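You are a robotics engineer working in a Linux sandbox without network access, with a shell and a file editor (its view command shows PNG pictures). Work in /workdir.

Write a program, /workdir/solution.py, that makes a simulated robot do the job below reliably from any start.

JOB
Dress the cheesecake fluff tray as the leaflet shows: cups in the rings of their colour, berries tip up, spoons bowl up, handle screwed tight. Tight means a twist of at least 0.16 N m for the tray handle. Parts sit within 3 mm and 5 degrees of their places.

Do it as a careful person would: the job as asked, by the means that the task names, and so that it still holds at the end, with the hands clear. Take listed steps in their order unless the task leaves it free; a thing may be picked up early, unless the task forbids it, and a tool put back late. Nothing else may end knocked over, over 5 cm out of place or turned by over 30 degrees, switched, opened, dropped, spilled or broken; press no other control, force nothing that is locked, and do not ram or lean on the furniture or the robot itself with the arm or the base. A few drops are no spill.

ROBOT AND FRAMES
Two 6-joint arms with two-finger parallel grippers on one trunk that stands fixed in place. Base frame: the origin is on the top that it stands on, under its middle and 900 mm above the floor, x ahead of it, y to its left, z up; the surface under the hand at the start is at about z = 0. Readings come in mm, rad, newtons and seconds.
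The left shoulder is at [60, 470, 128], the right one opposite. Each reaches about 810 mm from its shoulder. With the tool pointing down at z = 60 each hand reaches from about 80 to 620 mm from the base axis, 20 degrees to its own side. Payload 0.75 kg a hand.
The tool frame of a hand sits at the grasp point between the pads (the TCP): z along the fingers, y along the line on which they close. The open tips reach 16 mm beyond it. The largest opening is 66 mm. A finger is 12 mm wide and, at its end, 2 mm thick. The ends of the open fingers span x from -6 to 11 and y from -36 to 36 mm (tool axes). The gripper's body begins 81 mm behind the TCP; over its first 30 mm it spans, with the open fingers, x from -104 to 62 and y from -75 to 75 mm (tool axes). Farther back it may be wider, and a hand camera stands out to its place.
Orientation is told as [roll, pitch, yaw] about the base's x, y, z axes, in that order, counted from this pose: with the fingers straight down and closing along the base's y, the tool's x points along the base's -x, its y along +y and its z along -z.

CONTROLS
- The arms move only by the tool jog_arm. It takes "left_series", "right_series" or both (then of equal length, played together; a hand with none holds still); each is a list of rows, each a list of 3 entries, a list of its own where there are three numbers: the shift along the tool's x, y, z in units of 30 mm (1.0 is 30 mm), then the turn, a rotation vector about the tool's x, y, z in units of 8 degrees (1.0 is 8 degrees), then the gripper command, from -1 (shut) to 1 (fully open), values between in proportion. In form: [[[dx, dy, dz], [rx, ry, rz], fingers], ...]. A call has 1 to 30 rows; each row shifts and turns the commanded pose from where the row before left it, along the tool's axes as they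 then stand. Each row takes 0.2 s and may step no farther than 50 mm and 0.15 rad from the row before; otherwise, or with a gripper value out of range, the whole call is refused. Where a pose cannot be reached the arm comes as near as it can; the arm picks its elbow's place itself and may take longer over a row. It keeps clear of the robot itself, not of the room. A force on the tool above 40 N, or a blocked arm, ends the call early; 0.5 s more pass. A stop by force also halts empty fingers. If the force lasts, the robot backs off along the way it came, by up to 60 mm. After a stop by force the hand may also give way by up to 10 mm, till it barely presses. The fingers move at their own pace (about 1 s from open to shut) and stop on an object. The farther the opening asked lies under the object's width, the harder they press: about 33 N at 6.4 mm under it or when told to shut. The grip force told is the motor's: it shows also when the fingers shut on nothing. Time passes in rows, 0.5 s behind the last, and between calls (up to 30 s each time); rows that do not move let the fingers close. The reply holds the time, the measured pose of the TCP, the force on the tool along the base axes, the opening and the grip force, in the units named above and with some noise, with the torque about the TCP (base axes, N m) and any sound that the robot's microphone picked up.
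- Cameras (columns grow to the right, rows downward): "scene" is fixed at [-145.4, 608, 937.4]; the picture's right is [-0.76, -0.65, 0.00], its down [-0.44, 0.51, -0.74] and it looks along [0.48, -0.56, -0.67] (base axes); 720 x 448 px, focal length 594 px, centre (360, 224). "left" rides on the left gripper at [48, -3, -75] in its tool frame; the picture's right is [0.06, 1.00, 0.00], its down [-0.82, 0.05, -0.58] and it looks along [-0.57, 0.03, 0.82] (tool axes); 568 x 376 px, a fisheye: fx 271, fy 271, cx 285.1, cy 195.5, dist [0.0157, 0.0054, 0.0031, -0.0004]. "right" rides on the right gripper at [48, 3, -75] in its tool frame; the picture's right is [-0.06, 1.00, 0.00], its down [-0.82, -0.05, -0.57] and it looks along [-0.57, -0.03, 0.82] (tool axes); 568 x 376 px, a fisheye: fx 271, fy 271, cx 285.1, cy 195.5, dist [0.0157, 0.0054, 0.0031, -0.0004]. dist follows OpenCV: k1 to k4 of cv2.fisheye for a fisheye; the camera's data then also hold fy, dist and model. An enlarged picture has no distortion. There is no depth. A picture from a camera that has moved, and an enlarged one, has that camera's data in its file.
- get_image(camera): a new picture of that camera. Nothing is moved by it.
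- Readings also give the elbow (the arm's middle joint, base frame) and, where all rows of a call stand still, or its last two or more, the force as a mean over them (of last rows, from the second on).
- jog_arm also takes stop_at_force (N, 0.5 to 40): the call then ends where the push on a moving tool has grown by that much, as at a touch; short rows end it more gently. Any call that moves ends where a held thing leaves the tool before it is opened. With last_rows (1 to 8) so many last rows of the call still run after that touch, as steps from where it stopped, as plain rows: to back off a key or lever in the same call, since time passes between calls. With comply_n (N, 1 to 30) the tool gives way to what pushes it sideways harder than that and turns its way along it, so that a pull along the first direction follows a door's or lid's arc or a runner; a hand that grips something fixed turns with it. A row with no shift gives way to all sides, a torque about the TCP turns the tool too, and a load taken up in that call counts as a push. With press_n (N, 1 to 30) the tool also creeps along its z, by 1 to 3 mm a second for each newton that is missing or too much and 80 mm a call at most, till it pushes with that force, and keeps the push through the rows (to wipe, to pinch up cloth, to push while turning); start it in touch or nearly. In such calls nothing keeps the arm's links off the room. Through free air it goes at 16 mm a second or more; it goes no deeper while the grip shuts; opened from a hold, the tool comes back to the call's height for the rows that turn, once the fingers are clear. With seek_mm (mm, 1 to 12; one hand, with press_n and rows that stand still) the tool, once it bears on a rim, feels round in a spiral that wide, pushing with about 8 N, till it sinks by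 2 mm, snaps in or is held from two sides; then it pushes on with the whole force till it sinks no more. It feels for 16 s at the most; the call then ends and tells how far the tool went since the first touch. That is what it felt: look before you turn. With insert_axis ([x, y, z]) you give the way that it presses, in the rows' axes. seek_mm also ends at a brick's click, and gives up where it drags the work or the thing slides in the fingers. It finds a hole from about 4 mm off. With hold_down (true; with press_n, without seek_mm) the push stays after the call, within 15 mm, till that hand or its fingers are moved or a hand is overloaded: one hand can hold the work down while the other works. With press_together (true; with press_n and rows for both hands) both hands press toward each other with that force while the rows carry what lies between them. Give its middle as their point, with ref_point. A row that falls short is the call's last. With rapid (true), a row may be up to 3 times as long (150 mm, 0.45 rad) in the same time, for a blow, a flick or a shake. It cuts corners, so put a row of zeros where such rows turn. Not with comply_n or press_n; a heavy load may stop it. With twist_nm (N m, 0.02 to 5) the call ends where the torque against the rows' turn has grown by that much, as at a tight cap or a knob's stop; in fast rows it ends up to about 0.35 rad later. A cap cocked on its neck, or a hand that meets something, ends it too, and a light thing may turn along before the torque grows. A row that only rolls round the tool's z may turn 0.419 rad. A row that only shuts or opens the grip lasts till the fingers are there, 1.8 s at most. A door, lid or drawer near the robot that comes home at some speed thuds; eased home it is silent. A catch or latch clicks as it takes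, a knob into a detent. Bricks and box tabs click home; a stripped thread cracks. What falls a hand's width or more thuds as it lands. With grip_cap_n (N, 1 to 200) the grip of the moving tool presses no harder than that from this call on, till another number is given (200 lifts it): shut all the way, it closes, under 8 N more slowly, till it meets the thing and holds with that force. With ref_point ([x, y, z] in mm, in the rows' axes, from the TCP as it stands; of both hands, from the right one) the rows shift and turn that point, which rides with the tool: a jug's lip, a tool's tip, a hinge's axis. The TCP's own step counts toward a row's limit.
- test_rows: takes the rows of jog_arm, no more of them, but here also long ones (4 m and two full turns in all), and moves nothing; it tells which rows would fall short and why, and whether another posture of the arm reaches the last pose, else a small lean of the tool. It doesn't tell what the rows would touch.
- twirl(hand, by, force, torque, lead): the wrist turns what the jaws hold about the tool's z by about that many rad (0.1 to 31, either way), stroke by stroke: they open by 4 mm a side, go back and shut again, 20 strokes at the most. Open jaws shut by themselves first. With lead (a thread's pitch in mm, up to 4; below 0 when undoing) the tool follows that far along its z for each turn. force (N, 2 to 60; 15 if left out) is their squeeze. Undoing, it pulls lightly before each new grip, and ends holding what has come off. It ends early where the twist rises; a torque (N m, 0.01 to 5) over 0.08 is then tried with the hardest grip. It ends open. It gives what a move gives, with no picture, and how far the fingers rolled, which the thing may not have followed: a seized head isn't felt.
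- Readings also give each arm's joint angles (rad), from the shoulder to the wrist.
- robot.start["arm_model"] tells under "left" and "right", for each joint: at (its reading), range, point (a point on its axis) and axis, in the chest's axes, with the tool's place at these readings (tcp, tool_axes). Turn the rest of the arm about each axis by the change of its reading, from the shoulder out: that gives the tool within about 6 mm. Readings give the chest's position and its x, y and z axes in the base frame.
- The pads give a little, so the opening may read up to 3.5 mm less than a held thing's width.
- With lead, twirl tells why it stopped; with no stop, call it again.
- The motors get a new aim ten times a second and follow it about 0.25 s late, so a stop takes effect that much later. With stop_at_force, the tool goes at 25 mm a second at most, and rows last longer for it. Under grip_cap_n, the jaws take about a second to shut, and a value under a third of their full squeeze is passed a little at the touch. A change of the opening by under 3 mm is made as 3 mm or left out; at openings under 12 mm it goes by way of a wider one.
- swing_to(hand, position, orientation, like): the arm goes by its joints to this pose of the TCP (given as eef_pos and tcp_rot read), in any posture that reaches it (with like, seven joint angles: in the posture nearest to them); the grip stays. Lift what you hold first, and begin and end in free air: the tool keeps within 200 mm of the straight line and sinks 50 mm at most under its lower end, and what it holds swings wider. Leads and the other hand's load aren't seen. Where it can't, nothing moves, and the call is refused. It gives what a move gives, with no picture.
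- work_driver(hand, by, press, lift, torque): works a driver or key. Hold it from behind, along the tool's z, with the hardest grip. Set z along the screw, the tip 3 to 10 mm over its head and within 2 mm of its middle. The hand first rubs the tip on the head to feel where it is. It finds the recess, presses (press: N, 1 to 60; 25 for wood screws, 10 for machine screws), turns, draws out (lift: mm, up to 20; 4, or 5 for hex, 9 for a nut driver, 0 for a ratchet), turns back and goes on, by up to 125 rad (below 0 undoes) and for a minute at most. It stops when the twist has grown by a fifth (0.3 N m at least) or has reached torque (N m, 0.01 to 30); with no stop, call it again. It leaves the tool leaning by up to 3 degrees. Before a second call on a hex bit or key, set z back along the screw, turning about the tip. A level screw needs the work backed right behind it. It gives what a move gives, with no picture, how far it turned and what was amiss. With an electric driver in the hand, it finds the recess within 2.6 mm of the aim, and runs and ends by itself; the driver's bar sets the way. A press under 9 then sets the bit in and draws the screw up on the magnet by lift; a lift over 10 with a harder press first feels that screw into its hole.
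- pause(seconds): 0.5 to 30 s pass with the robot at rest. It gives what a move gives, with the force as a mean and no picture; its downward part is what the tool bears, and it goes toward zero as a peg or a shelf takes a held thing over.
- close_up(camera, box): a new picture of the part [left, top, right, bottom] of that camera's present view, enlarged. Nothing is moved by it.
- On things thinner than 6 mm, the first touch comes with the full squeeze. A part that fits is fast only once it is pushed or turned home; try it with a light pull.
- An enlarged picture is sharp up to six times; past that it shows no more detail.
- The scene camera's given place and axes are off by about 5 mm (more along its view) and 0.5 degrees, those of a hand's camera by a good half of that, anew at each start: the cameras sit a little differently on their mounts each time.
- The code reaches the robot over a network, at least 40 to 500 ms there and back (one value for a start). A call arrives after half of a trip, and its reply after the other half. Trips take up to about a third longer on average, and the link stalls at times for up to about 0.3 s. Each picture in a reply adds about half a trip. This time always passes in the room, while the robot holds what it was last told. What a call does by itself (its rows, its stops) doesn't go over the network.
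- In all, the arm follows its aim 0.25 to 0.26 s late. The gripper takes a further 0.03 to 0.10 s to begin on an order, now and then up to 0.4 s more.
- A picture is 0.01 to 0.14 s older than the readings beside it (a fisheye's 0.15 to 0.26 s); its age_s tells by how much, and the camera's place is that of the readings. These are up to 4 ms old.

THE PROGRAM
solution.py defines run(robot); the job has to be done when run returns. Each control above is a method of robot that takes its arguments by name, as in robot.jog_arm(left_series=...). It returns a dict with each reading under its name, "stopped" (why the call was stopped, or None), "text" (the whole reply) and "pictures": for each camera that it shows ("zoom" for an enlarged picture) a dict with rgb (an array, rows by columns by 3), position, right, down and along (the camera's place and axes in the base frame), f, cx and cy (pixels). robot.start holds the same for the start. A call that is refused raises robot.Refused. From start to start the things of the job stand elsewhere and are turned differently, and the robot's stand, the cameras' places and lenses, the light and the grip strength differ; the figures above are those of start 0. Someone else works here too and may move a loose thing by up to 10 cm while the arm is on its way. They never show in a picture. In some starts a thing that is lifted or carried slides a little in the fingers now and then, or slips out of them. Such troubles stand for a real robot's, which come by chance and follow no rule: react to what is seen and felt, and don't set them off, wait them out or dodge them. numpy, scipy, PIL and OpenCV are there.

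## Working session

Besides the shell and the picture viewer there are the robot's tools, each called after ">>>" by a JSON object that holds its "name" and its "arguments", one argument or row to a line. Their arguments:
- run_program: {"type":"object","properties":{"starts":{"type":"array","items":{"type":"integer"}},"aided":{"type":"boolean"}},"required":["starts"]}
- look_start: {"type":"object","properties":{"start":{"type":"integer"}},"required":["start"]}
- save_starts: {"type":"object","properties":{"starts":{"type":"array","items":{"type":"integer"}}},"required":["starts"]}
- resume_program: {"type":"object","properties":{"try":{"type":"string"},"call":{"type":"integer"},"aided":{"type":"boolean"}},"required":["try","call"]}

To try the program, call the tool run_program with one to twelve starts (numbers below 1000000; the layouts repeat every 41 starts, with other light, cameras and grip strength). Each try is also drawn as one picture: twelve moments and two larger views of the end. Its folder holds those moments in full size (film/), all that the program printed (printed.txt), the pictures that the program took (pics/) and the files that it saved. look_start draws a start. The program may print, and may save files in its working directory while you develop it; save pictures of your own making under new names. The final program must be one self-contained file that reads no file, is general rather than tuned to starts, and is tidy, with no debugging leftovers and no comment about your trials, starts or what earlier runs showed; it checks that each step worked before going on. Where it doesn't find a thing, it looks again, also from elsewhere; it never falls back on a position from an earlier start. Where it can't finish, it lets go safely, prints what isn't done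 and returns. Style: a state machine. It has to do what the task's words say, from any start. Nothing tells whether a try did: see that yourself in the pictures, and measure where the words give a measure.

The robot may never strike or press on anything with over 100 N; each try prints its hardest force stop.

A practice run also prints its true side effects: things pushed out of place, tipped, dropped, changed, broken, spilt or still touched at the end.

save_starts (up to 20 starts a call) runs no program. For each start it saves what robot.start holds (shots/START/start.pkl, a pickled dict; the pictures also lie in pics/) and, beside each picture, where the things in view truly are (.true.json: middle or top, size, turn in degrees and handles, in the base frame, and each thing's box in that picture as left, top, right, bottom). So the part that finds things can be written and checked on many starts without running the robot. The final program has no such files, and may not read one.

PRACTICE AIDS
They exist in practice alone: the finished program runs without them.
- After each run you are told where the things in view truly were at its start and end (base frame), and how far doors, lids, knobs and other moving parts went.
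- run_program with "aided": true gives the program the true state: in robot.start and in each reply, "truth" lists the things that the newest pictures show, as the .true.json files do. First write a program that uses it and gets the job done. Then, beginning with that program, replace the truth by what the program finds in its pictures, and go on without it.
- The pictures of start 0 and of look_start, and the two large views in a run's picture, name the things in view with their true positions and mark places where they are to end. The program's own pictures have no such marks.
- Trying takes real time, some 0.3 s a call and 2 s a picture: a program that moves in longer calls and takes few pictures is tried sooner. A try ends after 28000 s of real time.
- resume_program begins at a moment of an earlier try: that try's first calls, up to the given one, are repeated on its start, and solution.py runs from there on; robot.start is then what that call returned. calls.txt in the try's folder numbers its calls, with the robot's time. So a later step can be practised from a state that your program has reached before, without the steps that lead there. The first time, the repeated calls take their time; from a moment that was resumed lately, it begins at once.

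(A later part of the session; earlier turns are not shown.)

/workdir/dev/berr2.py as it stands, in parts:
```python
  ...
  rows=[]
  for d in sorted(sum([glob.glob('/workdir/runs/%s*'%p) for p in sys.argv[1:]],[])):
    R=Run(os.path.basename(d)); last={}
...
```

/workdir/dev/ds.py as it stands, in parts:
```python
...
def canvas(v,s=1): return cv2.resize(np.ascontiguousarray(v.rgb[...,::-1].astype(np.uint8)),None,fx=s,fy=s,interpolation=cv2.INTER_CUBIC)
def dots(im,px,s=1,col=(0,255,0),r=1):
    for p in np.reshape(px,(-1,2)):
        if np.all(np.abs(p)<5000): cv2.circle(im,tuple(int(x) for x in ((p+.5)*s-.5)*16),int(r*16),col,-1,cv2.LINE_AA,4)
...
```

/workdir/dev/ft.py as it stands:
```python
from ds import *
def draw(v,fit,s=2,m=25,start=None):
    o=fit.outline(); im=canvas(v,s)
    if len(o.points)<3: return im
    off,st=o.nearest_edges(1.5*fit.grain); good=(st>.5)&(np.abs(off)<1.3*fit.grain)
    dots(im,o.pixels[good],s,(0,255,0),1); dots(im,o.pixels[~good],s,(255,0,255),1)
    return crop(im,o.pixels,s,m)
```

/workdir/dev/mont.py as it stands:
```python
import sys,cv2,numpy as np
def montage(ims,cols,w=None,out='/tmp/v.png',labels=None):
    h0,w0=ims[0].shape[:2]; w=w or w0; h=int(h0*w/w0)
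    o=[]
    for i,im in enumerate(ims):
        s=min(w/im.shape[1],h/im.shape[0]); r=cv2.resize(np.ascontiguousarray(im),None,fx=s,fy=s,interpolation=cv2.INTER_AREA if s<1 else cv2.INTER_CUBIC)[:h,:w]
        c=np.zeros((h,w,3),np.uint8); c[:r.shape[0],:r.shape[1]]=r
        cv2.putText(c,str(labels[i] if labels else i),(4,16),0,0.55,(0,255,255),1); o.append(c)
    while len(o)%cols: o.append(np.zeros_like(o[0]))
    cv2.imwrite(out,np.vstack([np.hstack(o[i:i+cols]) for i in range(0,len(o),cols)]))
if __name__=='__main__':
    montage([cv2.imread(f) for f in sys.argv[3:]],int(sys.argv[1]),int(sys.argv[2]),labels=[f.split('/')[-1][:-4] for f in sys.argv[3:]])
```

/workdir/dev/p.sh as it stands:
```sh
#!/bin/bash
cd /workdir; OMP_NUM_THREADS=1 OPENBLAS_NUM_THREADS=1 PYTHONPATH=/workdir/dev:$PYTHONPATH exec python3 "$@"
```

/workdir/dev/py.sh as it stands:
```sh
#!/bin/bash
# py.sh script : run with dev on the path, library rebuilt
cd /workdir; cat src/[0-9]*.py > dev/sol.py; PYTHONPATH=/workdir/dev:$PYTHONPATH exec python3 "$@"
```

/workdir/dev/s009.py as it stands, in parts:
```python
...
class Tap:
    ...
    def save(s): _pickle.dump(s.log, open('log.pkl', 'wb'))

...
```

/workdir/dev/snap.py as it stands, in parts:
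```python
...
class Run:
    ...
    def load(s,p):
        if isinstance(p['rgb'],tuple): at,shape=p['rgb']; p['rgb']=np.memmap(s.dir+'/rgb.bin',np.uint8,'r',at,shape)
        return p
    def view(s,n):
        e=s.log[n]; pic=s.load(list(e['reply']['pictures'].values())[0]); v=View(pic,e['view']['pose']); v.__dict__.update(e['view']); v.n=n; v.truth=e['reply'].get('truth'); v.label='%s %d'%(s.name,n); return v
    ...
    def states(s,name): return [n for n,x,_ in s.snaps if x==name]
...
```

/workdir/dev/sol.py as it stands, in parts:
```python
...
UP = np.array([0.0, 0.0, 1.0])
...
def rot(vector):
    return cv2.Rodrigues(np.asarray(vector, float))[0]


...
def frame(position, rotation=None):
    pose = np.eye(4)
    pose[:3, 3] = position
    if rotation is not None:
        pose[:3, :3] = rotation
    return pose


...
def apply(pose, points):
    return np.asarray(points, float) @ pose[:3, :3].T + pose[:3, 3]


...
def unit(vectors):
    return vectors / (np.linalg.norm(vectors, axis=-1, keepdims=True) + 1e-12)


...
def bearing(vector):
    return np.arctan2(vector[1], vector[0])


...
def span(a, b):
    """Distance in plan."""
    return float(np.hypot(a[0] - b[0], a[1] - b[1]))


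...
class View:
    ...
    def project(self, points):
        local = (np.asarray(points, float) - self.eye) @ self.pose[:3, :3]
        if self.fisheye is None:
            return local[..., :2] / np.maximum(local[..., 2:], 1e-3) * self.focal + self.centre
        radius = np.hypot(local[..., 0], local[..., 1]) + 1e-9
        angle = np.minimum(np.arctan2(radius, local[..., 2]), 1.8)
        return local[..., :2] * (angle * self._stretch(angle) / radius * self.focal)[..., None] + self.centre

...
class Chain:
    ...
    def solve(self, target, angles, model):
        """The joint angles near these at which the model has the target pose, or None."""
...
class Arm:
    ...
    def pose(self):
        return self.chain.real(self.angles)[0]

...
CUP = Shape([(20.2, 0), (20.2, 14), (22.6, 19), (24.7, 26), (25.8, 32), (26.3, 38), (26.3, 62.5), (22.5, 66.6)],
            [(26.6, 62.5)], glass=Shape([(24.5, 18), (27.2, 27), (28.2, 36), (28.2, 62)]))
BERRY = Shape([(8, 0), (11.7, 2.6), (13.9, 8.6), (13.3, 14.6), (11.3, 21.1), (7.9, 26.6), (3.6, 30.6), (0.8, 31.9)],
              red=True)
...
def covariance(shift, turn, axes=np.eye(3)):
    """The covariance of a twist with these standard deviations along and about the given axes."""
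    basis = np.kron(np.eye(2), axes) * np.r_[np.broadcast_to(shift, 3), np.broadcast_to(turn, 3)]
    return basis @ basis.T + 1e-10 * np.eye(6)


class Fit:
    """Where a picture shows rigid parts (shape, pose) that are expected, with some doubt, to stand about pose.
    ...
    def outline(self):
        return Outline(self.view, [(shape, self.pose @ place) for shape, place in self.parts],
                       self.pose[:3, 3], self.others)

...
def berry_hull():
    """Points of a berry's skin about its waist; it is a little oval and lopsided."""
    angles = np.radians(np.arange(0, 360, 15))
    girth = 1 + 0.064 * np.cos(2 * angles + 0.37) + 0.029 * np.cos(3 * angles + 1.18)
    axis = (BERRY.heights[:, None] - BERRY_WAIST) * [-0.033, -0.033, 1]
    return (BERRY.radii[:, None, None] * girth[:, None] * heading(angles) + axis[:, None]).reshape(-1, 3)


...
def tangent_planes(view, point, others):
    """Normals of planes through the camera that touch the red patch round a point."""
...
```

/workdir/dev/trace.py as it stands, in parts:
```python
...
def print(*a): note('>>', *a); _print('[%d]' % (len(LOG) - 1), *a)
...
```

```bash
cd /workdir && cat src/45_shapes.py
```

```text
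# ---------------------------------------------------------------- things and their outlines

class Shape:
    """A solid lofted about z from (radius, height) levels, with its foot at the origin.

    rings are circles (radius, height) that show as lines, and glass is a clear shape round it.
    With thickness, the half thickness along x at each level, the sections are flat bars.
    """

    def __init__(self, levels, rings=(), thickness=None, glass=None, red=False, facets=36):
        radii, heights = np.array(levels, float).T
        run = np.r_[0, np.cumsum(np.hypot(np.diff(radii), np.diff(heights)))]
        marks = np.unique(np.concatenate([np.linspace(a, b, int((b - a) / 3) + 2) for a, b in zip(run, run[1:])]))
        self.radii, self.heights = np.interp(marks, run, radii), np.interp(marks, run, heights)
        self.radius, self.height, self.red, self.flat = radii.max(), heights.max(), red, thickness is not None
        self.glass, self.roughness = glass, 0.9 if red else 0.25
        if self.flat:
            widths = np.c_[np.interp(marks, run, thickness), self.radii, 0 * marks]
            sections = widths[:, None] * [[1, 1, 0], [-1, 1, 0], [-1, -1, 0], [1, -1, 0]]
        else:
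            sections = self.radii[:, None, None] * around(facets)
        self.mesh = sections + self.heights[:, None, None] * UP
        beside = np.roll(self.mesh, -1, 1)
        normals = unit(np.cross(beside[:-1] - self.mesh[1:], beside[1:] - self.mesh[:-1]))
        caps = np.broadcast_to(UP, normals[:1].shape)
        self.normals = np.concatenate([-caps, normals, caps])
        self.rings = np.reshape([radius * around(facets) + height * UP for radius, height in rings], (-1, facets, 3))

    def edges(self, eye):
        """Middles, spans and outward ways of the edges that show from an eye in the shape's frame."""
        mesh, normals = self.mesh, self.normals
        front = np.sum(normals * (eye - np.concatenate([mesh[:1], mesh])), -1) > 0
        level = front[:-1] != front[1:]
        upright = (front != np.roll(front, 1, 1))[1:-1]
        starts = np.vstack([mesh[level], mesh[:-1][upright], self.rings.reshape(-1, 3)])
        ends = np.vstack([np.roll(mesh, -1, 1)[level], mesh[1:][upright], np.roll(self.rings, -1, 1).reshape(-1, 3)])
        outward = np.vstack([(normals[:-1] + normals[1:])[level], (normals + np.roll(normals, 1, 1))[1:-1][upright],
                             self.rings.reshape(-1, 3) * [1, 1, 0]])
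        own = (starts + ends) / 2, ends - starts, unit(outward)
        return [np.vstack(pair) for pair in zip(own, self.glass.edges(eye))] if self.glass else own

    def corners(self, pose):
        return apply(pose, np.vstack([part.mesh.reshape(-1, 3) for part in (self, self.glass) if part]))

    def resting(self, rotation, point):
        """The pose at which the shape, turned like this, has its middle over a point and touches down at its height."""
        pose = frame(point - rotation[:, 2] * self.height / 2, rotation)
        return shifted(pose, UP * (point[2] - self.corners(pose)[:, 2].min()))

    def holds(self, points):
        """Which points, in the shape's frame, lie inside it."""
        radius = np.interp(points[:, 2], self.heights, self.radii, 0, 0)
        return np.hypot(points[:, 0], points[:, 1]) < radius

    def hides(self, eye, points, slack):
        """Which points lie behind the solid, grown by slack; all in the shape's frame."""
        way = points - eye
        nearest = -(way[:, :2] @ eye[:2]) / (np.sum(way[:, :2] ** 2, 1) + 1e-9)
        shares = np.c_[nearest, (self.heights - eye[2]) / (way[:, 2:] + 1e-9)]
        probes = eye + shares[..., None] * way[:, None]
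        radius = np.interp(probes[..., 2], self.heights, self.radii)
        inside = (np.hypot(probes[..., 0], probes[..., 1]) < radius + slack) & (shares > 0)
        inside &= (probes[..., 2] > self.heights[0] - 0.01) & (probes[..., 2] < self.height + 0.01)
        return np.any(inside & ((1 - shares) * np.linalg.norm(way, axis=1)[:, None] > 1.0), 1)


CUP = Shape([(20.2, 0), (20.2, 14), (22.6, 19), (24.7, 26), (25.8, 32), (26.3, 38), (26.3, 62.5), (22.5, 66.6)],
            [(26.6, 62.5)], glass=Shape([(24.5, 18), (27.2, 27), (28.2, 36), (28.2, 62)]))
BERRY = Shape([(8, 0), (11.7, 2.6), (13.9, 8.6), (13.3, 14.6), (11.3, 21.1), (7.9, 26.6), (3.6, 30.6), (0.8, 31.9)],
              red=True)
BERRY_WAIST = 13.0
SPOON = Shape([(3.9, 0), (3.5, 28), (2.5, 73), (6, 76), (9, 81.5), (10, 88), (9, 94.5), (6, 100), (2.2, 102.6)],
              thickness=[1.25, 1.25, 1.25, 0.9, 0.7, 0.7, 0.7, 0.7, 0.6])
HANDLE = Shape([(9, 0), (9, 12), (5, 19), (5, 111), (10, 112), (14, 118), (15, 132), (12, 142)],
               [(9, 12), (12, 142)])
TUBE = Shape([(9, 0), (9, 26)], [(8.8, 26), (5.6, 26), (4.5, 25)], facets=24)
SLEEVE = Shape([(7.9, 0), (7.9, 28)], [(7.9, 28), (6.5, 28), (4.6, 26.5)], facets=24)
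RING = Shape([(29, -0.1), (29, 0)], [(22.6, 0)], facets=48)
PLATE = Shape([(120, -10), (120, 0)], [(120, 0)], facets=144)
STUD = Shape([(11.1, 0), (11.1, 3.5), (4, 3.6), (4, 16)], [(11.1, 3.5)], facets=24)


def behind_fingers(view, points):
    """Which points the fingers of the hand that took the picture hide."""
    planes = np.array([[0, 0, 1, 16.5], [-1, 0, 0.4, 8.5], [1, 0, 0.26, 14.7],
                       [0, -1, -0.1, -0.8], [0, 1, 0.48, 10.5], [0, 0, -1, 70]])
    hidden = np.zeros(len(points), bool)
    for side in (-1, 1):
        local = apply(invert(view.hand), np.vstack([view.eye, points])) * [1, side, 1] - [0, view.opening / 2, 0]
        beyond = local @ planes[:, :3].T - planes[:, 3]
        at_eye, at_point = beyond[0], beyond[1:]
        share = at_eye / (at_eye - at_point + 1e-9)
        enter = np.where(at_eye > 0, np.where(at_point > 0, 2, share), 0).max(1)
        hidden |= enter < np.where(at_point > 0, share, 1).min(1)
    return hidden


def in_sight(view, points):
    """The pixels of the points, and which of them the picture shows past the fingers."""
    pixels = view.project(points)
    return pixels, view.contains(pixels) & ~behind_fingers(view, points.reshape(-1, 3)).reshape(pixels.shape[:-1])


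def redness(rgb):
    return np.log((rgb[..., 0] + 8) / (rgb[..., 1] + 8))


def red_mask(view):
    """How surely each pixel shows a berry; its seeds are filled in."""
    if "mask" not in view.fields:
        mask = np.clip((redness(cv2.GaussianBlur(view.rgb, (0, 0), 0.6)) - 0.35) / 0.6, 0, 1)
        disc = cv2.getStructuringElement(cv2.MORPH_ELLIPSE, (2 * int(view.focal / 100) + 1,) * 2)
        view.fields["mask"] = cv2.morphologyEx(mask, cv2.MORPH_CLOSE, disc)
    return view.fields["mask"]


def gradients(image):
    return cv2.Sobel(image, cv2.CV_32F, 1, 0) / 8, cv2.Sobel(image, cv2.CV_32F, 0, 1) / 8


def line_field(rgb):
    """The sharp edges of a picture as vectors at twice their angle."""
    mix = np.float32([[0.33, 1.5, 0], [0.34, -1.5, 1.5], [0.33, 0, -1.5]])
    layers = cv2.split(np.log(rgb + 20) @ mix)
    gx, gy = gradients(cv2.merge([gaussian_filter(layer, blur) for layer, blur in zip(layers, (0.9, 1.5, 1.5))]))
    power = np.sum(gx ** 2 + gy ** 2, -1)
    around_it = cv2.GaussianBlur(power, (0, 0), 2.5) + 4 * np.percentile(power, 35) + 1e-6
    way = unit(np.stack([np.sum(gx ** 2 - gy ** 2, -1), np.sum(2 * gx * gy, -1)], -1))
    return way * np.clip(power / around_it - 0.7, 0, 1.5)[..., None]


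def edge_field(view, red, blur=0):
    """A picture's line field, or with red the outward ways of its red patches."""
    if (red, blur) not in view.fields:
        if blur:
            field = cv2.GaussianBlur(edge_field(view, red), (0, 0), blur) * np.hypot(1, blur)
        elif red:
            field = -4 * np.stack(gradients(cv2.GaussianBlur(red_mask(view), (0, 0), 1.0)), -1)
        else:
            field = line_field(view.rgb)
        view.fields[red, blur] = field.astype(np.float32)
    return view.fields[red, blur]


class Outline:
    """The edges that parts (shape, pose) should show in a picture, and how they move with a twist about origin."""

    def __init__(self, view, parts, origin, others=()):
        self.view, self.red = view, parts[0][0].red
        pieces = []
        for shape, pose in parts:
            points, spans, outward = shape.edges(apply(invert(pose), view.eye))
            pieces.append((apply(pose, points), spans @ pose[:3, :3].T, outward @ pose[:3, :3].T))
        points, spans, outward = (np.vstack(column) for column in zip(*pieces))
        pixels = view.project(points)
        spans = view.project(points + spans / 2) - view.project(points - spans / 2)
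        lengths = np.linalg.norm(spans, axis=1)
        keep = view.contains(pixels)
        for shape, pose in parts:
            if not shape.flat:
                keep &= ~shape.hides(*(apply(invert(pose), p) for p in (view.eye, points)), -0.6)
        whole = np.sum(lengths[keep | ~view.contains(pixels)])
        keep &= ~behind_fingers(view, points)
        for shape, pose in others:
            if keep.any() and in_the_way(view.eye, points[keep], shape, pose):
                keep &= ~shape.hides(*(apply(invert(pose), p) for p in (view.eye, points)), 0.5)
        self.points, self.pixels, self.lengths = points[keep], pixels[keep], lengths[keep]
        self.shown = self.lengths.sum() / (whole + 1e-9)
        shifts = np.stack([view.project(self.points + 0.1 * axis) - self.pixels for axis in np.eye(3)], -1) * 10
        self.motion = np.concatenate([shifts, np.cross((self.points - origin)[:, None], shifts)], -1)
        normals = unit(spans[keep, ::-1] * [1, -1])
        self.normals = normals * np.sign(np.einsum("nk,nkj,nj->n", normals, shifts, outward[keep]) + 1e-9)[:, None]
        x, y = self.normals.T
        self.probes = self.normals if self.red else np.c_[x ** 2 - y ** 2, 2 * x * y]
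        self.across = np.einsum("nk,nkj->nj", self.normals, self.motion)

    def response(self, pixels, blur=0):
        """How well the picture's edges agree with each edge of the outline, put at these pixels."""
        field = self.view.colours(pixels, edge_field(self.view, self.red, blur))
        return np.einsum("...nk,nk->...n", field, self.probes) * self.view.contains(pixels, 1)

    def merit(self, pixels, slack):
        """The mean response of the outline put at these pixels, each good to slack mm."""
        blur = max(1, round(self.view.scale(self.points.mean(0)) * slack))
        return np.clip(self.response(pixels, blur), -0.5, 1.0) @ self.lengths / self.lengths.sum()

    def nearest_edges(self, reach):
        """For each edge, how far off along its normal the picture shows one, and how strongly."""
        offsets = np.arange(-2 * reach - 1.5, 2 * reach + 1.6, 0.5)
        response = np.maximum(self.response(self.pixels + offsets[:, None, None] * self.normals), 0)
        peak = np.clip((response * np.exp(-0.5 * (offsets / reach) ** 2)[:, None]).argmax(0), 3, len(offsets) - 4)
        window = peak + np.arange(-3, 4)[:, None]
        near = np.take_along_axis(response, window, 0) ** 2
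        return np.sum(near * offsets[window], 0) / (near.sum(0) + 1e-9), np.minimum(np.sqrt(near.max(0)) / 0.5, 1)


def in_the_way(eye, points, shape, pose):
    """Whether the ball round a shape comes between an eye and any of the points."""
    way, centre = points - eye, apply(pose, UP * shape.height / 2)
    share = np.clip(way @ (centre - eye) / np.sum(way ** 2, 1), 0, 1)
    return np.linalg.norm(eye + share[:, None] * way - centre, axis=1).min() < np.hypot(shape.radius, shape.height / 2)


def covariance(shift, turn, axes=np.eye(3)):
    """The covariance of a twist with these standard deviations along and about the given axes."""
    basis = np.kron(np.eye(2), axes) * np.r_[np.broadcast_to(shift, 3), np.broadcast_to(turn, 3)]
    return basis @ basis.T + 1e-10 * np.eye(6)


class Fit:
    """Where a picture shows rigid parts (shape, pose) that are expected, with some doubt, to stand about pose.

    Holds the pose found, the information on it, the share of the outline that is in view
    (shown) and the share of that which the picture bears out (score).
    """

    TRIALS = 2500

    def __init__(self, view, parts, pose, doubt, others=()):
        self.view, self.expected, self.others = view, pose, others
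        self.parts = [(shape, invert(pose) @ place) for shape, place in parts]
        self.stiffness = np.linalg.inv(doubt)
        self.pose, self.information, self.score, self.shown = pose, np.zeros((6, 6)), 0.0, 0.0
        roughness = view.scale(pose[:3, 3]) * parts[0][0].roughness
        self.grain, self.play = max(1.0, roughness), roughness if parts[0][0].red else 0.1
        outline = self.outline()
        if len(outline.points) >= 12:
            self.pose = nudge(pose, self._search(outline, doubt))
            self._refine()

    def outline(self):
        return Outline(self.view, [(shape, self.pose @ place) for shape, place in self.parts],
                       self.pose[:3, 3], self.others)

    def _search(self, outline, doubt):
        """The best of many twists, tried ever closer round the best so far on an ever sharper picture."""
        random = np.random.default_rng(0)
        weights = outline.lengths / outline.lengths.sum()
        effect = (outline.across.T * weights) @ outline.across
        blur = int(np.clip(np.sqrt(np.trace(effect @ doubt)) / 4, 1, 8))
        twists, scatter = np.zeros((1, 6)), 1.6 * doubt
        for blur in np.maximum([blur, (blur + 1) // 2, (blur + 3) // 4, 1], int(self.grain / 2)).tolist():
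            steps = random.normal(size=(self.TRIALS, 6)) @ np.linalg.cholesky(scatter).T
            twists = np.vstack([twists, twists[np.arange(self.TRIALS) % len(twists)] + steps])
            moved = (twists @ outline.motion.reshape(-1, 6).T).reshape(len(twists), -1, 2) + outline.pixels
            merit = np.minimum(outline.response(moved, blur), 1.0) @ weights
            merit = merit - 0.006 * np.sum(twists @ self.stiffness * twists, 1)
            twists = twists[np.argsort(-merit)[:40]]
            scatter = np.linalg.inv(4 * self.stiffness + effect / (0.7 * blur) ** 2)
        return twists[0]

    def _refine(self):
        """Least squares on the nearest edges, allowing the outline to be a little wider or more oval than modelled."""
        stiffness = np.diag(np.r_[np.zeros(6), np.full(3, self.play ** -2)])
        stiffness[:6, :6] = self.stiffness
        for reach in np.array([2.5, 2.0, 1.5, 1.5]) * self.grain:
            outline = self.outline()
            if len(outline.points) < 12:
                self.score = 0.0
                return
            offsets, strength = outline.nearest_edges(reach)
            weights = strength * np.minimum(outline.lengths / 12, 1)
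            x, y = outline.normals.T
            effect = np.c_[outline.across, np.ones(len(x)), x ** 2 - y ** 2, 2 * x * y]
            change, drift = np.zeros(9), np.r_[difference(self.pose, self.expected), np.zeros(3)]
            for _ in range(5):
                misfit = offsets - effect @ change
                weighted = effect.T * weights / (0.6 * self.grain ** 2 + misfit ** 2)
                normal = weighted @ effect + stiffness
                change = np.linalg.solve(normal, weighted @ offsets - stiffness @ drift)
            self.pose = nudge(self.pose, change[:6])
            self.information = np.linalg.inv(np.linalg.inv(normal)[:6, :6]) - self.stiffness
            borne_out = strength * np.exp(-0.5 * (misfit / (1.2 * self.grain)) ** 2)
            self.score, self.shown = float(borne_out @ outline.lengths / outline.lengths.sum()), outline.shown


def observe(views, parts, pose, doubt, others=(), camera=(1.3, 0.006)):
    """Weighs what several pictures show of the parts. Gives their pose, the mean score and the sum of shares shown.

    camera tells how far each picture's pose may be off, in mm and rad.
    """
    camera_doubt = covariance(*camera)
    parts = [(shape, invert(pose) @ place) for shape, place in parts]
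    borne_out = shown = 0.0
    for view in views:
        fit = Fit(view, [(shape, pose @ place) for shape, place in parts], pose, doubt + camera_doubt, others)
        borne_out, shown = borne_out + fit.score * fit.shown, shown + fit.shown
        if fit.score > 0.3 and fit.shown > 0.3:
            pose = nudge(pose, doubt @ np.linalg.solve(doubt + camera_doubt, difference(fit.pose, pose)))
            doubt = np.linalg.inv(np.linalg.inv(doubt) + loosen(fit.information, *camera))
    return pose, borne_out / max(shown, 0.6), shown


def likeliest(views, shape, poses, others, slack):
    """Of these poses of a shape, each good to slack mm, the one that the pictures bear out best."""
    def merit(pose):
        borne_out, shown = 0.0, 0.3
        for view in views:
            outline = Outline(view, [(shape, pose)], pose[:3, 3], others)
            if outline.shown > 0.2:
                borne_out += outline.shown * outline.merit(outline.pixels[None], slack)[0]
                shown += outline.shown
        return borne_out / shown

    return max(poses, key=merit)
```

```bash
cd /workdir && cat > dev/y2.py <<'E'
from snap import *
ims=[]
for name in ('026_start16','026_start22','026_start20'):
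    R=Run(name)
    ns=[i for i,e in enumerate(R.log) if e['name']=='close_up' and e.get('view',{}).get('state')=='view_berries'][:6]
    for n in ns[:6]:
        v=R.view(n); ims.append(cv2.resize(np.clip(v.rgb,0,255).astype(np.uint8),(300,300)))
    print(R.log[ns[0]]['args'],v.rgb.shape,[(t['name'][-5:],t['centre'],t.get('box')) for t in v.truth if 'berry' in t['name'] or 'cup' in t['name']])
from PIL import Image
Image.fromarray(np.vstack([np.hstack(ims[i:i+6]) for i in range(0,18,6)])).save('/tmp/v.png')
E
bash dev/py.sh dev/y2.py
```

```text
{'camera': 'left', 'box': [239, 36, 329, 126]} (568, 568, 3) [('f cup', [325.0, 119.0, 107.0], None), ('f cup', [255.0, 79.0, 107.0], None), ('f cup', [394.0, 80.0, 107.0], None), ('f cup', [325.0, -40.0, 107.0], None), ('f cup', [394.0, 0.0, 107.0], None), ('f cup', [256.0, -1.0, 107.0], None), ('berry', [325.0, -40.0, 150.0], None), ('berry', [394.0, 1.0, 150.0], None), ('berry', [255.0, 80.0, 150.0], None)]
{'camera': 'left', 'box': [234, 36, 326, 128]} (568, 568, 3) [('f cup', [326.0, 70.0, 107.0], None), ('f cup', [256.0, 30.0, 107.0], None), ('f cup', [257.0, -51.0, 107.0], None), ('f cup', [326.0, -90.0, 107.0], None), ('f cup', [395.0, -50.0, 107.0], None), ('f cup', [395.0, 30.0, 107.0], None), ('berry', [325.0, -91.0, 150.0], None), ('berry', [255.0, -51.0, 150.0], None), ('berry', [254.0, 30.0, 150.0], None)]
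{'camera': 'left', 'box': [233, 38, 324, 129]} (568, 568, 3) [('f cup', [325.0, 69.0, 107.0], None), ('f cup', [257.0, 30.0, 107.0], None), ('f cup', [256.0, -51.0, 107.0], None), ('f cup', [325.0, -91.0, 107.0], None), ('f cup', [394.0, -51.0, 107.0], None), ('f cup', [395.0, 30.0, 107.0], None), ('berry', [325.0, -91.0, 150.0], None), ('berry', [256.0, -49.0, 150.0], None), ('berry', [255.0, 30.0, 150.0], None)]
```

View /tmp/v.png

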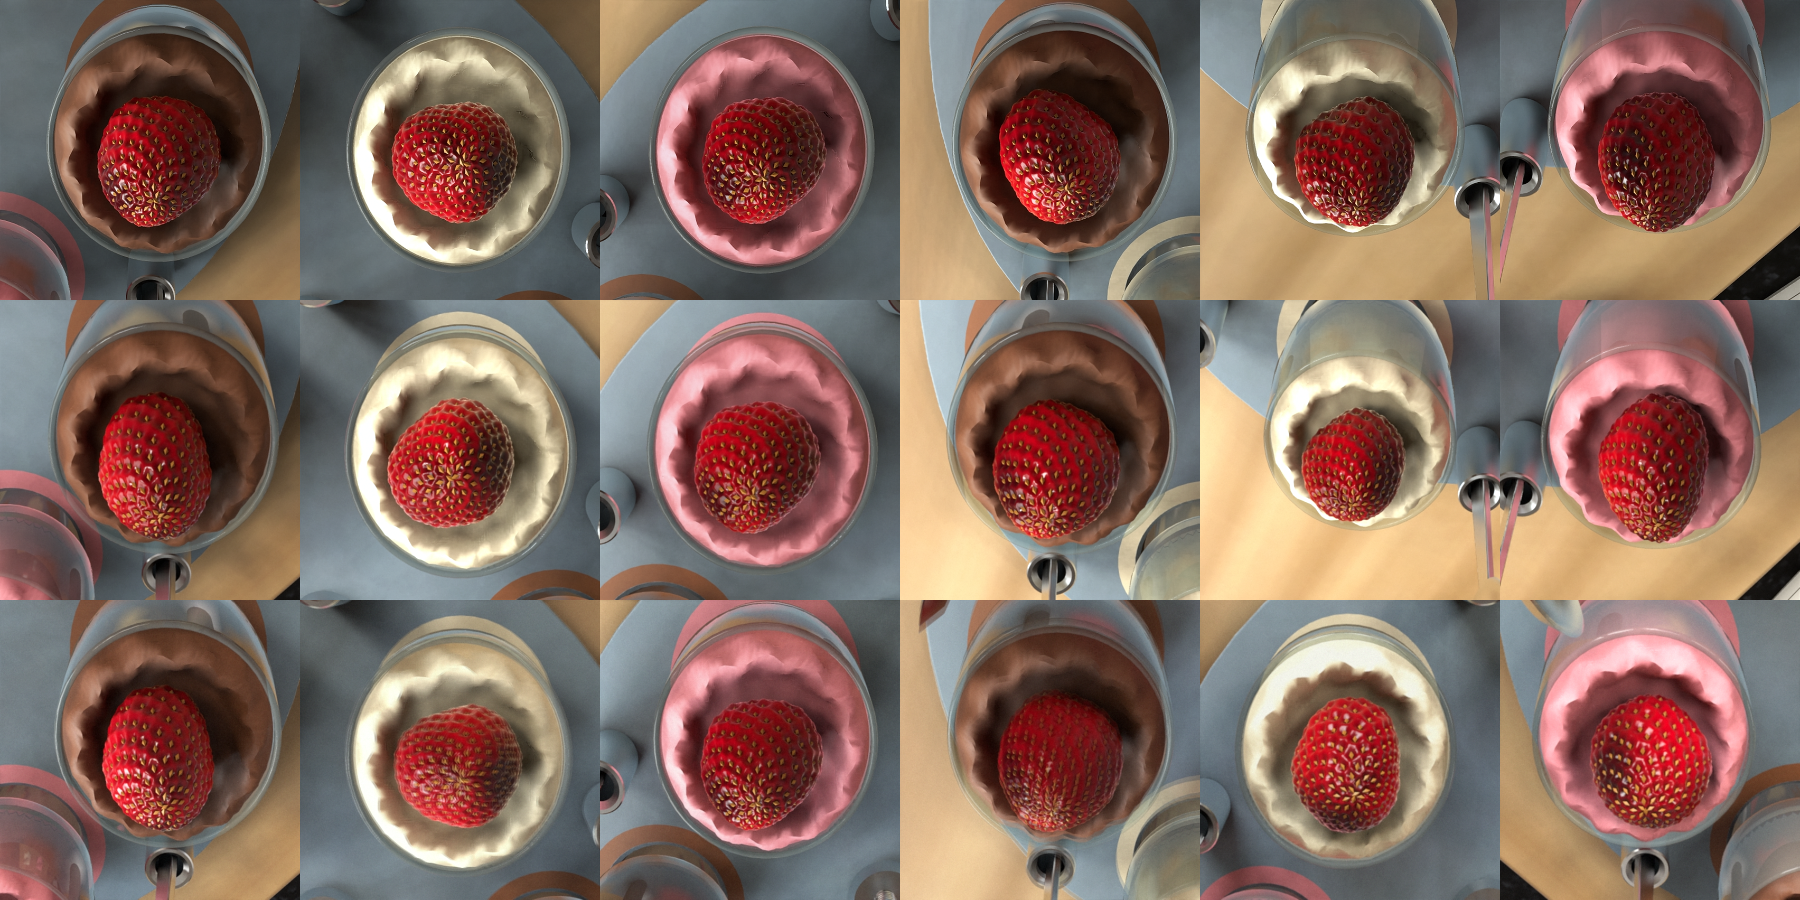

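```bash
cd /workdir && sed -n '1,/^def across/p' src/47_scan.py; cat src/20_view.py | sed -n '1,75p'
```

```text
# ---------------------------------------------------------------- looking for things

def lattice(centre, reach, step, heights):
    """Points up to reach (in x, in y) from a centre, indexed by x, y and height."""
    xs, ys = (centre[axis] + np.arange(-far, far, step) for axis, far in enumerate(np.broadcast_to(reach, 2)))
    return np.stack(np.meshgrid(xs, ys, heights, indexing="ij"), -1)


def peaks(merit, width, count):
    """The indices of the highest summits of an array."""
    summits = np.argwhere((merit == maximum_filter(merit, width)) & (merit > 0))
    return sorted(map(tuple, summits), key=lambda index: -merit[index])[:count]


def on_side(azimuth, angle=np.pi / 2):
    """The rotation that tips a standing thing toward an azimuth."""
    return rot(UP * azimuth) @ rot([0.0, angle, 0.0])


def scan_standing(views, shapes, pose, reach, others, count=12):
    """Slides shapes level, up to reach each way from pose. Gives the poses at which they suit the pictures best."""
    step, tile = 2.5, 12
    cells = lattice([0, 0], reach, step, [0.0])[:, :, 0]
    merit = np.zeros(cells.shape[:2])
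    for i, j in product(*(range(0, size, tile) for size in merit.shape)):
        block = np.s_[i:i + tile, j:j + tile]
        middle = cells[block].mean((0, 1))
        place, shown = shifted(pose, middle), 0.3
        for view in views:
            if not view.contains(view.project(apply(place, UP * shapes[0].height / 2)), -15):
                continue
            outline = Outline(view, [(shape, place) for shape in shapes], place[:3, 3], others)
            if outline.shown > 0.25:
                moved = outline.pixels + np.einsum("nkj,abj->abnk", outline.motion[..., :3], cells[block] - middle)
                merit[block] += outline.shown * outline.merit(moved, step / 2.5)
                shown += outline.shown
        merit[block] /= shown
    return [shifted(pose, cells[index]) for index in peaks(merit, 7, count)]


def scan_lying(views, shape, centre, reach, count=6):
    """The poses at which a shape that lies at the height of centre suits plan views of the pictures best."""
    step, azimuths = 1.25, np.radians(np.arange(0, 360, 5))
    height = apply(shape.resting(on_side(0.0), centre), UP * shape.height / 2)[2]
    cells = lattice(centre, reach + shape.height / 2, step, [height])[:, :, 0]
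    field, seen = 0.0, 0.5
    for view in views:
        pixels, shown = in_sight(view, cells)
        shown = cv2.erode(shown.astype(np.uint8), np.ones((5, 5)))[..., None]
        field, seen = field + line_field(view.colours(pixels)) * shown, seen + shown
    field = cv2.GaussianBlur((field / seen).astype(np.float32), (0, 0), 1.0)
    half, merits = int(shape.height / step), []
    for azimuth in azimuths:
        pose = frame(-heading(azimuth) * shape.height / 2, on_side(azimuth))
        eye = apply(invert(pose), 2000 * UP)
        points, spans, _ = shape.edges(eye)
        shown = shape.flat | ~shape.hides(eye, points, -0.6)
        points, (x, y, _) = apply(pose, points[shown]), pose[:3, :3] @ spans[shown].T
        lengths, kernel = np.hypot(x, y) + 1e-9, np.zeros((2 * half + 1, 2 * half + 1, 2), np.float32)
        np.add.at(kernel, tuple(np.rint(points[:, :2] / step).astype(int).T + half),
                  np.c_[x ** 2 - y ** 2, -2 * x * y] / (lengths * lengths.sum())[:, None])
        merits.append(sum(cv2.filter2D(field[..., k], -1, kernel[..., k], borderType=cv2.BORDER_CONSTANT)
                          for k in range(2)))
    return [shape.resting(on_side(azimuths[k]), np.r_[cells[i, j, :2], centre[2]])
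            for k, i, j in peaks(np.array(merits), (9, 13, 13), count)]


def scan_red(views, centre, reach, known, count=5):
    """Points at any height that the pictures agree lie in the thick of a berry other than the known ones."""
    radius = 12.0
    cells = lattice(centre, reach, 4.0, np.arange(radius, DECK + 95, 4.0))
    merit, seen = 0.0, 1.0
    for view in views:
        red, covered = (red_mask(view) > 0.5).astype(np.uint8), np.zeros(view.rgb.shape[:2], np.uint8)
        for point in known:
            cv2.circle(covered, np.rint(view.project(point)).astype(int).tolist(), int(15 * view.scale(point)), 1, -1)
        pixels, shown = in_sight(view, cells)
        shown &= view.colours(pixels, covered) == 0
        depth = view.colours(pixels, cv2.distanceTransform(red * (1 - covered), cv2.DIST_L2, 3))
        depth = depth * np.linalg.norm(cells - view.eye, axis=-1) / view.focal
        merit, seen = merit + shown * np.sqrt(np.clip(1 - np.abs(depth / radius - 1), 0, 1)), seen + shown
    merit = merit / seen
    return [cells[index] for index in peaks(merit, 7, count) if merit[index] > 0.2]


def berry_hull():
    """Points of a berry's skin about its waist; it is a little oval and lopsided."""
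    angles = np.radians(np.arange(0, 360, 15))
    girth = 1 + 0.064 * np.cos(2 * angles + 0.37) + 0.029 * np.cos(3 * angles + 1.18)
    axis = (BERRY.heights[:, None] - BERRY_WAIST) * [-0.033, -0.033, 1]
    return (BERRY.radii[:, None, None] * girth[:, None] * heading(angles) + axis[:, None]).reshape(-1, 3)


def across(view, point):
# ---------------------------------------------------------------- pictures

def camera_frame(picture):
    return frame(picture["position"], orthonormal([picture["right"], picture["down"], picture["along"]]))


class View:
    """A picture together with the pose of the camera that took it."""

    def __init__(self, picture, pose):
        self.rgb = np.asarray(picture["rgb"], np.float32)
        self.pose = pose
        self.focal = picture["f"]
        self.centre = np.array([picture["cx"], picture["cy"]]) - 0.5
        self.fisheye = np.array(picture["dist"]) if picture.get("model") == "fisheye" else None
        self.size = np.array(self.rgb.shape[1::-1])
        self.fields = {}

    @property
    def eye(self):
        return self.pose[:3, 3]

    def moved(self, by):
        """The same picture, with its camera and hand moved."""
        view = copy(self)
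        view.pose, view.hand = by @ self.pose, by @ self.hand
        return view

    def _stretch(self, angle):
        return 1 + np.polyval(np.r_[self.fisheye[::-1], 0.0], angle ** 2)

    def project(self, points):
        local = (np.asarray(points, float) - self.eye) @ self.pose[:3, :3]
        if self.fisheye is None:
            return local[..., :2] / np.maximum(local[..., 2:], 1e-3) * self.focal + self.centre
        radius = np.hypot(local[..., 0], local[..., 1]) + 1e-9
        angle = np.minimum(np.arctan2(radius, local[..., 2]), 1.8)
        return local[..., :2] * (angle * self._stretch(angle) / radius * self.focal)[..., None] + self.centre

    def ray(self, pixels):
        flat = (np.asarray(pixels, float) - self.centre) / self.focal
        radius = np.linalg.norm(flat, axis=-1, keepdims=True) + 1e-9
        angle = np.arctan(radius)
        if self.fisheye is not None:
            for _ in range(6):
                angle = radius / self._stretch(angle)
        return np.concatenate([flat * np.sin(angle) / radius, np.cos(angle)], -1) @ self.pose[:3, :3].T

    def hit(self, pixels, height):
        ray = self.ray(pixels)
        return self.eye + ray * ((height - self.eye[2]) / np.minimum(ray[..., 2:], -1e-3))

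    def contains(self, pixels, margin=4):
        inside = np.all((pixels >= margin) & (pixels <= self.size - 1 - margin), -1)
        if self.fisheye is not None:
            inside &= np.linalg.norm(pixels - self.centre, axis=-1) < 1.06 * self.focal
        return inside

    def colours(self, pixels, image=None):
        image = self.rgb if image is None else image
        grid = np.asarray(pixels, np.float32).reshape(-1, pixels.shape[-2], 2)
        values = cv2.remap(image, grid, None, cv2.INTER_LINEAR, borderMode=cv2.BORDER_REPLICATE)
        return values.reshape(pixels.shape[:-1] + image.shape[2:])

    def scale(self, point):
        """Pixels per millimetre at a point."""
        return self.focal / np.linalg.norm(point - self.eye)


class Profiles:
    """The colours of a picture along short lines across a model's curves."""

    STEP = 0.5
    PAD = 8
```

```bash
cd /workdir && cat > dev/bcup_ds.py <<'E'
from snap import *
import glob
D=[]
for d in sorted(sum([glob.glob('/workdir/runs/%s*'%p) for p in sys.argv[1:]],[])):
    R=Run(os.path.basename(d))
    for n0 in R.states('view_berries'):
        job=R.job(n0,'view_berries'); nxt=min([n for n,_,_ in R.snaps if n>n0]+[len(R.log)-1])
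        seats=[s for s in job.table.seats if s.kind is Berry and s.part]
        for n in range(n0+1,nxt+1):
            e=R.log[n]
            if e['name']=='close_up' and e.get('view',{}).get('state')=='view_berries':
                v=R.view(n); seat=min(seats,key=lambda s:np.linalg.norm(v.project(s.part.middle)-v.size/2)); b=seat.part; c=seat.rests_on.part
                tb=[t for t in v.truth if 'berry' in t['name'] and span(np.array(t['centre']),b.middle)<10]
                tc=[t for t in v.truth if 'cup' in t['name'] and span(np.array(t['centre']),b.middle)<10]
                v.rgb=np.uint8(v.rgb)
                D.append(dict(label=v.label,view=v,berry=b.pose,cup=c.pose,tb=tb and tb[0],tc=tc and tc[0],seat=job.table.seats.index(seat),ring=apply(job.table.tray,seat.place),flavour=c.flavour))
pickle.dump(D,open('/workdir/data/bcup.pkl','wb')); print(len(D),sum(bool(d['tb']) for d in D))
E
bash dev/py.sh dev/bcup_ds.py 026
cat > dev/bcup.py <<'E'
from snap import *
D=pickle.load(open('/workdir/data/bcup.pkl','rb'))
def hullfit(views,point,others=(),grow=48.):
    turns=np.array([rot(UP*s) for s in np.radians(np.arange(0,360,10))]); hull=berry_hull().T
    for _ in range(2):
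        planes=[tangent_planes(v,point,others) for v in views]; normals=np.vstack(planes)
        gaps=np.hstack([p@(v.eye-point) for p,v in zip(planes,views)])-np.array([((normals@t)@hull).max(1) for t in turns])
        effect=np.c_[normals[:,:2],np.ones(len(normals))]; st=np.r_[1e-3,1e-3,grow*0.1]
        solver=np.linalg.solve(effect.T@effect+np.diag(st),effect.T).T; change=gaps@solver
        for _ in range(6):
            m=gaps-change@effect.T; change=(gaps-m**3/(0.8+m**2))@solver
        cost=np.log1p(((gaps-change@effect.T)/0.6)**2).sum(1)+change**2@st
        k=cost.argmin(); point=point+np.r_[change[k,:2],0]
    return point,k*10,cost[k]/len(normals),change[k,2]
rows=[]
for d in D:
    v=d['view']; v.rgb=np.float32(v.rgb); slant=np.degrees(np.arccos(unit(v.eye-apply(d['berry'],UP*13))[2]))
    if not d['tb']: continue
    cup=frame([*d['cup'][:2,3],73.3]); 
    fc=Fit(v,[(CUP,cup)],frame(apply(cup,UP*62)),covariance([3,3,0.05],0.001),[(BERRY,d['berry'])])
    b=frame([*d['berry'][:2,3],133.3])
    fb=Fit(v,[(BERRY,b)],b,covariance([3,3,0.05],0.001))
    h,spin,cost,g=hullfit([v],apply(fb.pose,UP*13))
    t=np.array(d['tb']['centre'])-d['tc']['centre']
    e1=(fb.pose[:3,3]-fc.pose[:3,3]-t)[:2]; e2=(h-fc.pose[:3,3]-t)[:2]; az=bearing(b[:3,3]-v.eye)
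    rows.append([slant,*e1,*e2,az,d['tb']['yaw'],spin,fc.score,cost,g])
    if len(sys.argv)>1: print(d['label'],d['seat'],d['flavour'][:3],'slant %d cup %.2f be %.2f'%(slant,fc.score,fb.score),e1,e2,'spin',(spin-d['tb']['yaw'])%360,'%.2f %.2f'%(cost,g))
rows=np.array(rows); np.save('/tmp/rows.npy',rows)
for lo,hi in ((0,16),(16,25),(25,35),(35,60)):
    r=rows[(rows[:,0]>=lo)&(rows[:,0]<hi)]
    if not len(r): continue
    c,s=np.cos(r[:,5]),np.sin(r[:,5])
    for k in (1,3):
        al,ac=r[:,k]*c+r[:,k+1]*s,-r[:,k]*s+r[:,k+1]*c
        print(lo,hi,len(r),'fit' if k==1 else 'hull','along %.2f±%.2f across %.2f±%.2f'%(al.mean(),al.std(),ac.mean(),ac.std()))
r=rows[rows[:,0]<35]; a=np.radians(r[:,6]); tn=np.tan(np.radians(r[:,0]))
A=np.vstack([np.c_[np.cos(r[:,5])*tn,np.cos(a),-np.sin(a)],np.c_[np.sin(r[:,5])*tn,np.sin(a),np.cos(a)]])
for k in (1,3):
    b=np.r_[r[:,k],r[:,k+1]]; x=np.linalg.lstsq(A,b,rcond=None)[0]; print(x.round(2).tolist(),round(b.std(),2),(b-A@x).std())
print(np.round((r[:,7]-r[:,6])%360))
E
bash dev/p.sh dev/bcup.py
```

```text
248 137bash: 10659 Killed                     bash dev/p.sh dev/bcup.py
```

```bash
cd /workdir && free -g | head -2; nproc; sed -i "s/v=d\['view'\]; v.rgb=np.float32(v.rgb);/v=copy(d['view']); v.fields={}; v.rgb=np.float32(v.rgb);/" dev/bcup.py && time bash dev/p.sh dev/bcup.py
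```

```text
               total        used        free      shared  buff/cache   available
Mem:               3           0           3           0           0           3
2
0 16 55 fit along 0.09±0.98 across -0.23±1.05
0 16 55 hull along 0.65±1.29 across -1.50±1.82
16 25 11 fit along 0.21±0.93 across -0.72±0.83
16 25 11 hull along 0.33±0.94 across -1.10±1.14
25 35 66 fit along 0.01±1.48 across -0.30±0.97
25 35 66 hull along -0.28±1.95 across -0.58±1.21
35 60 5 fit along 0.24±0.62 across -1.12±1.23
35 60 5 hull along 0.19±0.54 across -1.37±1.74
[0.08, -0.1, -0.55] 1.09 1.0386291829309844
[0.06, 0.67, -0.89] 1.43 1.467031592814355
[336. 350. 350. 326. 350.   0. 326.   1.   0. 336. 351.   0. 171.   0. 340. 161. 340. 191. 341. 351. 351.  20.   1.  10. 181.  10.   1.   0. 181.  10.   1.  10. 188. 357. 189. 357. 189. 357. 189.
 357. 191.  10. 351. 240. 191.  10. 201.  11. 350. 191. 351. 191.  21. 191.  11. 200. 190. 272.  19. 210. 273.  19. 190. 273. 349.  10. 283. 210. 273.  10.   0.   0.   0. 190.   0. 340.   0.   0.
  10.   9. 352. 249.   0.  11.  10.   2. 200.  10. 351.  63. 200.  10. 351.  63. 200.  20. 351.  63. 200.  10. 351.  63. 200.  10. 352.  64. 190. 350. 352. 244. 200.  10. 351.  64. 190.   9.   0.
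 247. 190.   9.   0. 247.   0.   9.   1. 247. 200. 349. 247.   0.   9. 247.]
real	0m28.413s
user	0m27.596s
sys	0m1.243s
```

```bash
cd /workdir && cat > dev/y3.py <<'E'
from snap import *
D=pickle.load(open('/workdir/data/bcup.pkl','rb')); ims=[]; seen=set()
for d in D:
    v=copy(d['view']); v.fields={}; v.rgb=np.float32(v.rgb); slant=np.degrees(np.arccos(unit(v.eye-apply(d['berry'],UP*13))[2]))
    key=(d['label'].split()[0],d['seat'])
    if not d['tb'] or slant>22 or key in seen: continue
    seen.add(key)
    cup=frame([*d['cup'][:2,3],73.3]); 
    fc=Fit(v,[(CUP,cup)],frame(apply(cup,UP*62)),covariance([3,3,0.05],0.001),[(BERRY,d['berry'])])
    b=frame([*d['berry'][:2,3],133.3])
    fb=Fit(v,[(BERRY,b)],b,covariance([3,3,0.05],0.001))
    t=np.array(d['tb']['centre'])-d['tc']['centre']; e1=(fb.pose[:3,3]-fc.pose[:3,3]-t)[:2]
    im=canvas(v,0.75); dots(im,fc.outline().pixels,.75,(0,255,0),1.2); dots(im,fb.outline().pixels,.75,(0,255,255),1.2)
    dots(im,v.project(np.array([[*(fc.pose[:2,3]+t[:2]),z] for z in (133,150,165)])),.75,(255,255,255),2.5)
    cv2.putText(im,'%s %s y%d'%(d['label'][9:],e1,d['tb']['yaw']),(5,15),0,.55,(0,255,255),2); ims.append(im)
print(len(ims)); ims=ims[:12]
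cv2.imwrite('/tmp/v.png',np.vstack([np.hstack(ims[i:i+4]) for i in range(0,12,4)])[...,::-1] if 0 else np.vstack([np.hstack(ims[i:i+4]) for i in range(0,12,4)]))
E
grep -n "def canvas" -A8 dev/ds.py; bash dev/p.sh dev/y3.py
```

```text
17:def canvas(v,s=1): return cv2.resize(np.ascontiguousarray(v.rgb[...,::-1].astype(np.uint8)),None,fx=s,fy=s,interpolation=cv2.INTER_CUBIC)
18-def dots(im,px,s=1,col=(0,255,0),r=1):
19-    for p in np.reshape(px,(-1,2)):
20-        if np.all(np.abs(p)<5000): cv2.circle(im,tuple(int(x) for x in ((p+.5)*s-.5)*16),int(r*16),col,-1,cv2.LINE_AA,4)
21-def crop(im,px,s=1,m=20):
22-    px=np.reshape(px,(-1,2))*s; lo=np.maximum(px.min(0)-m*s,0).astype(int); hi=(px.max(0)+m*s).astype(int); return im[lo[1]:hi[1],lo[0]:hi[0]]
18
```

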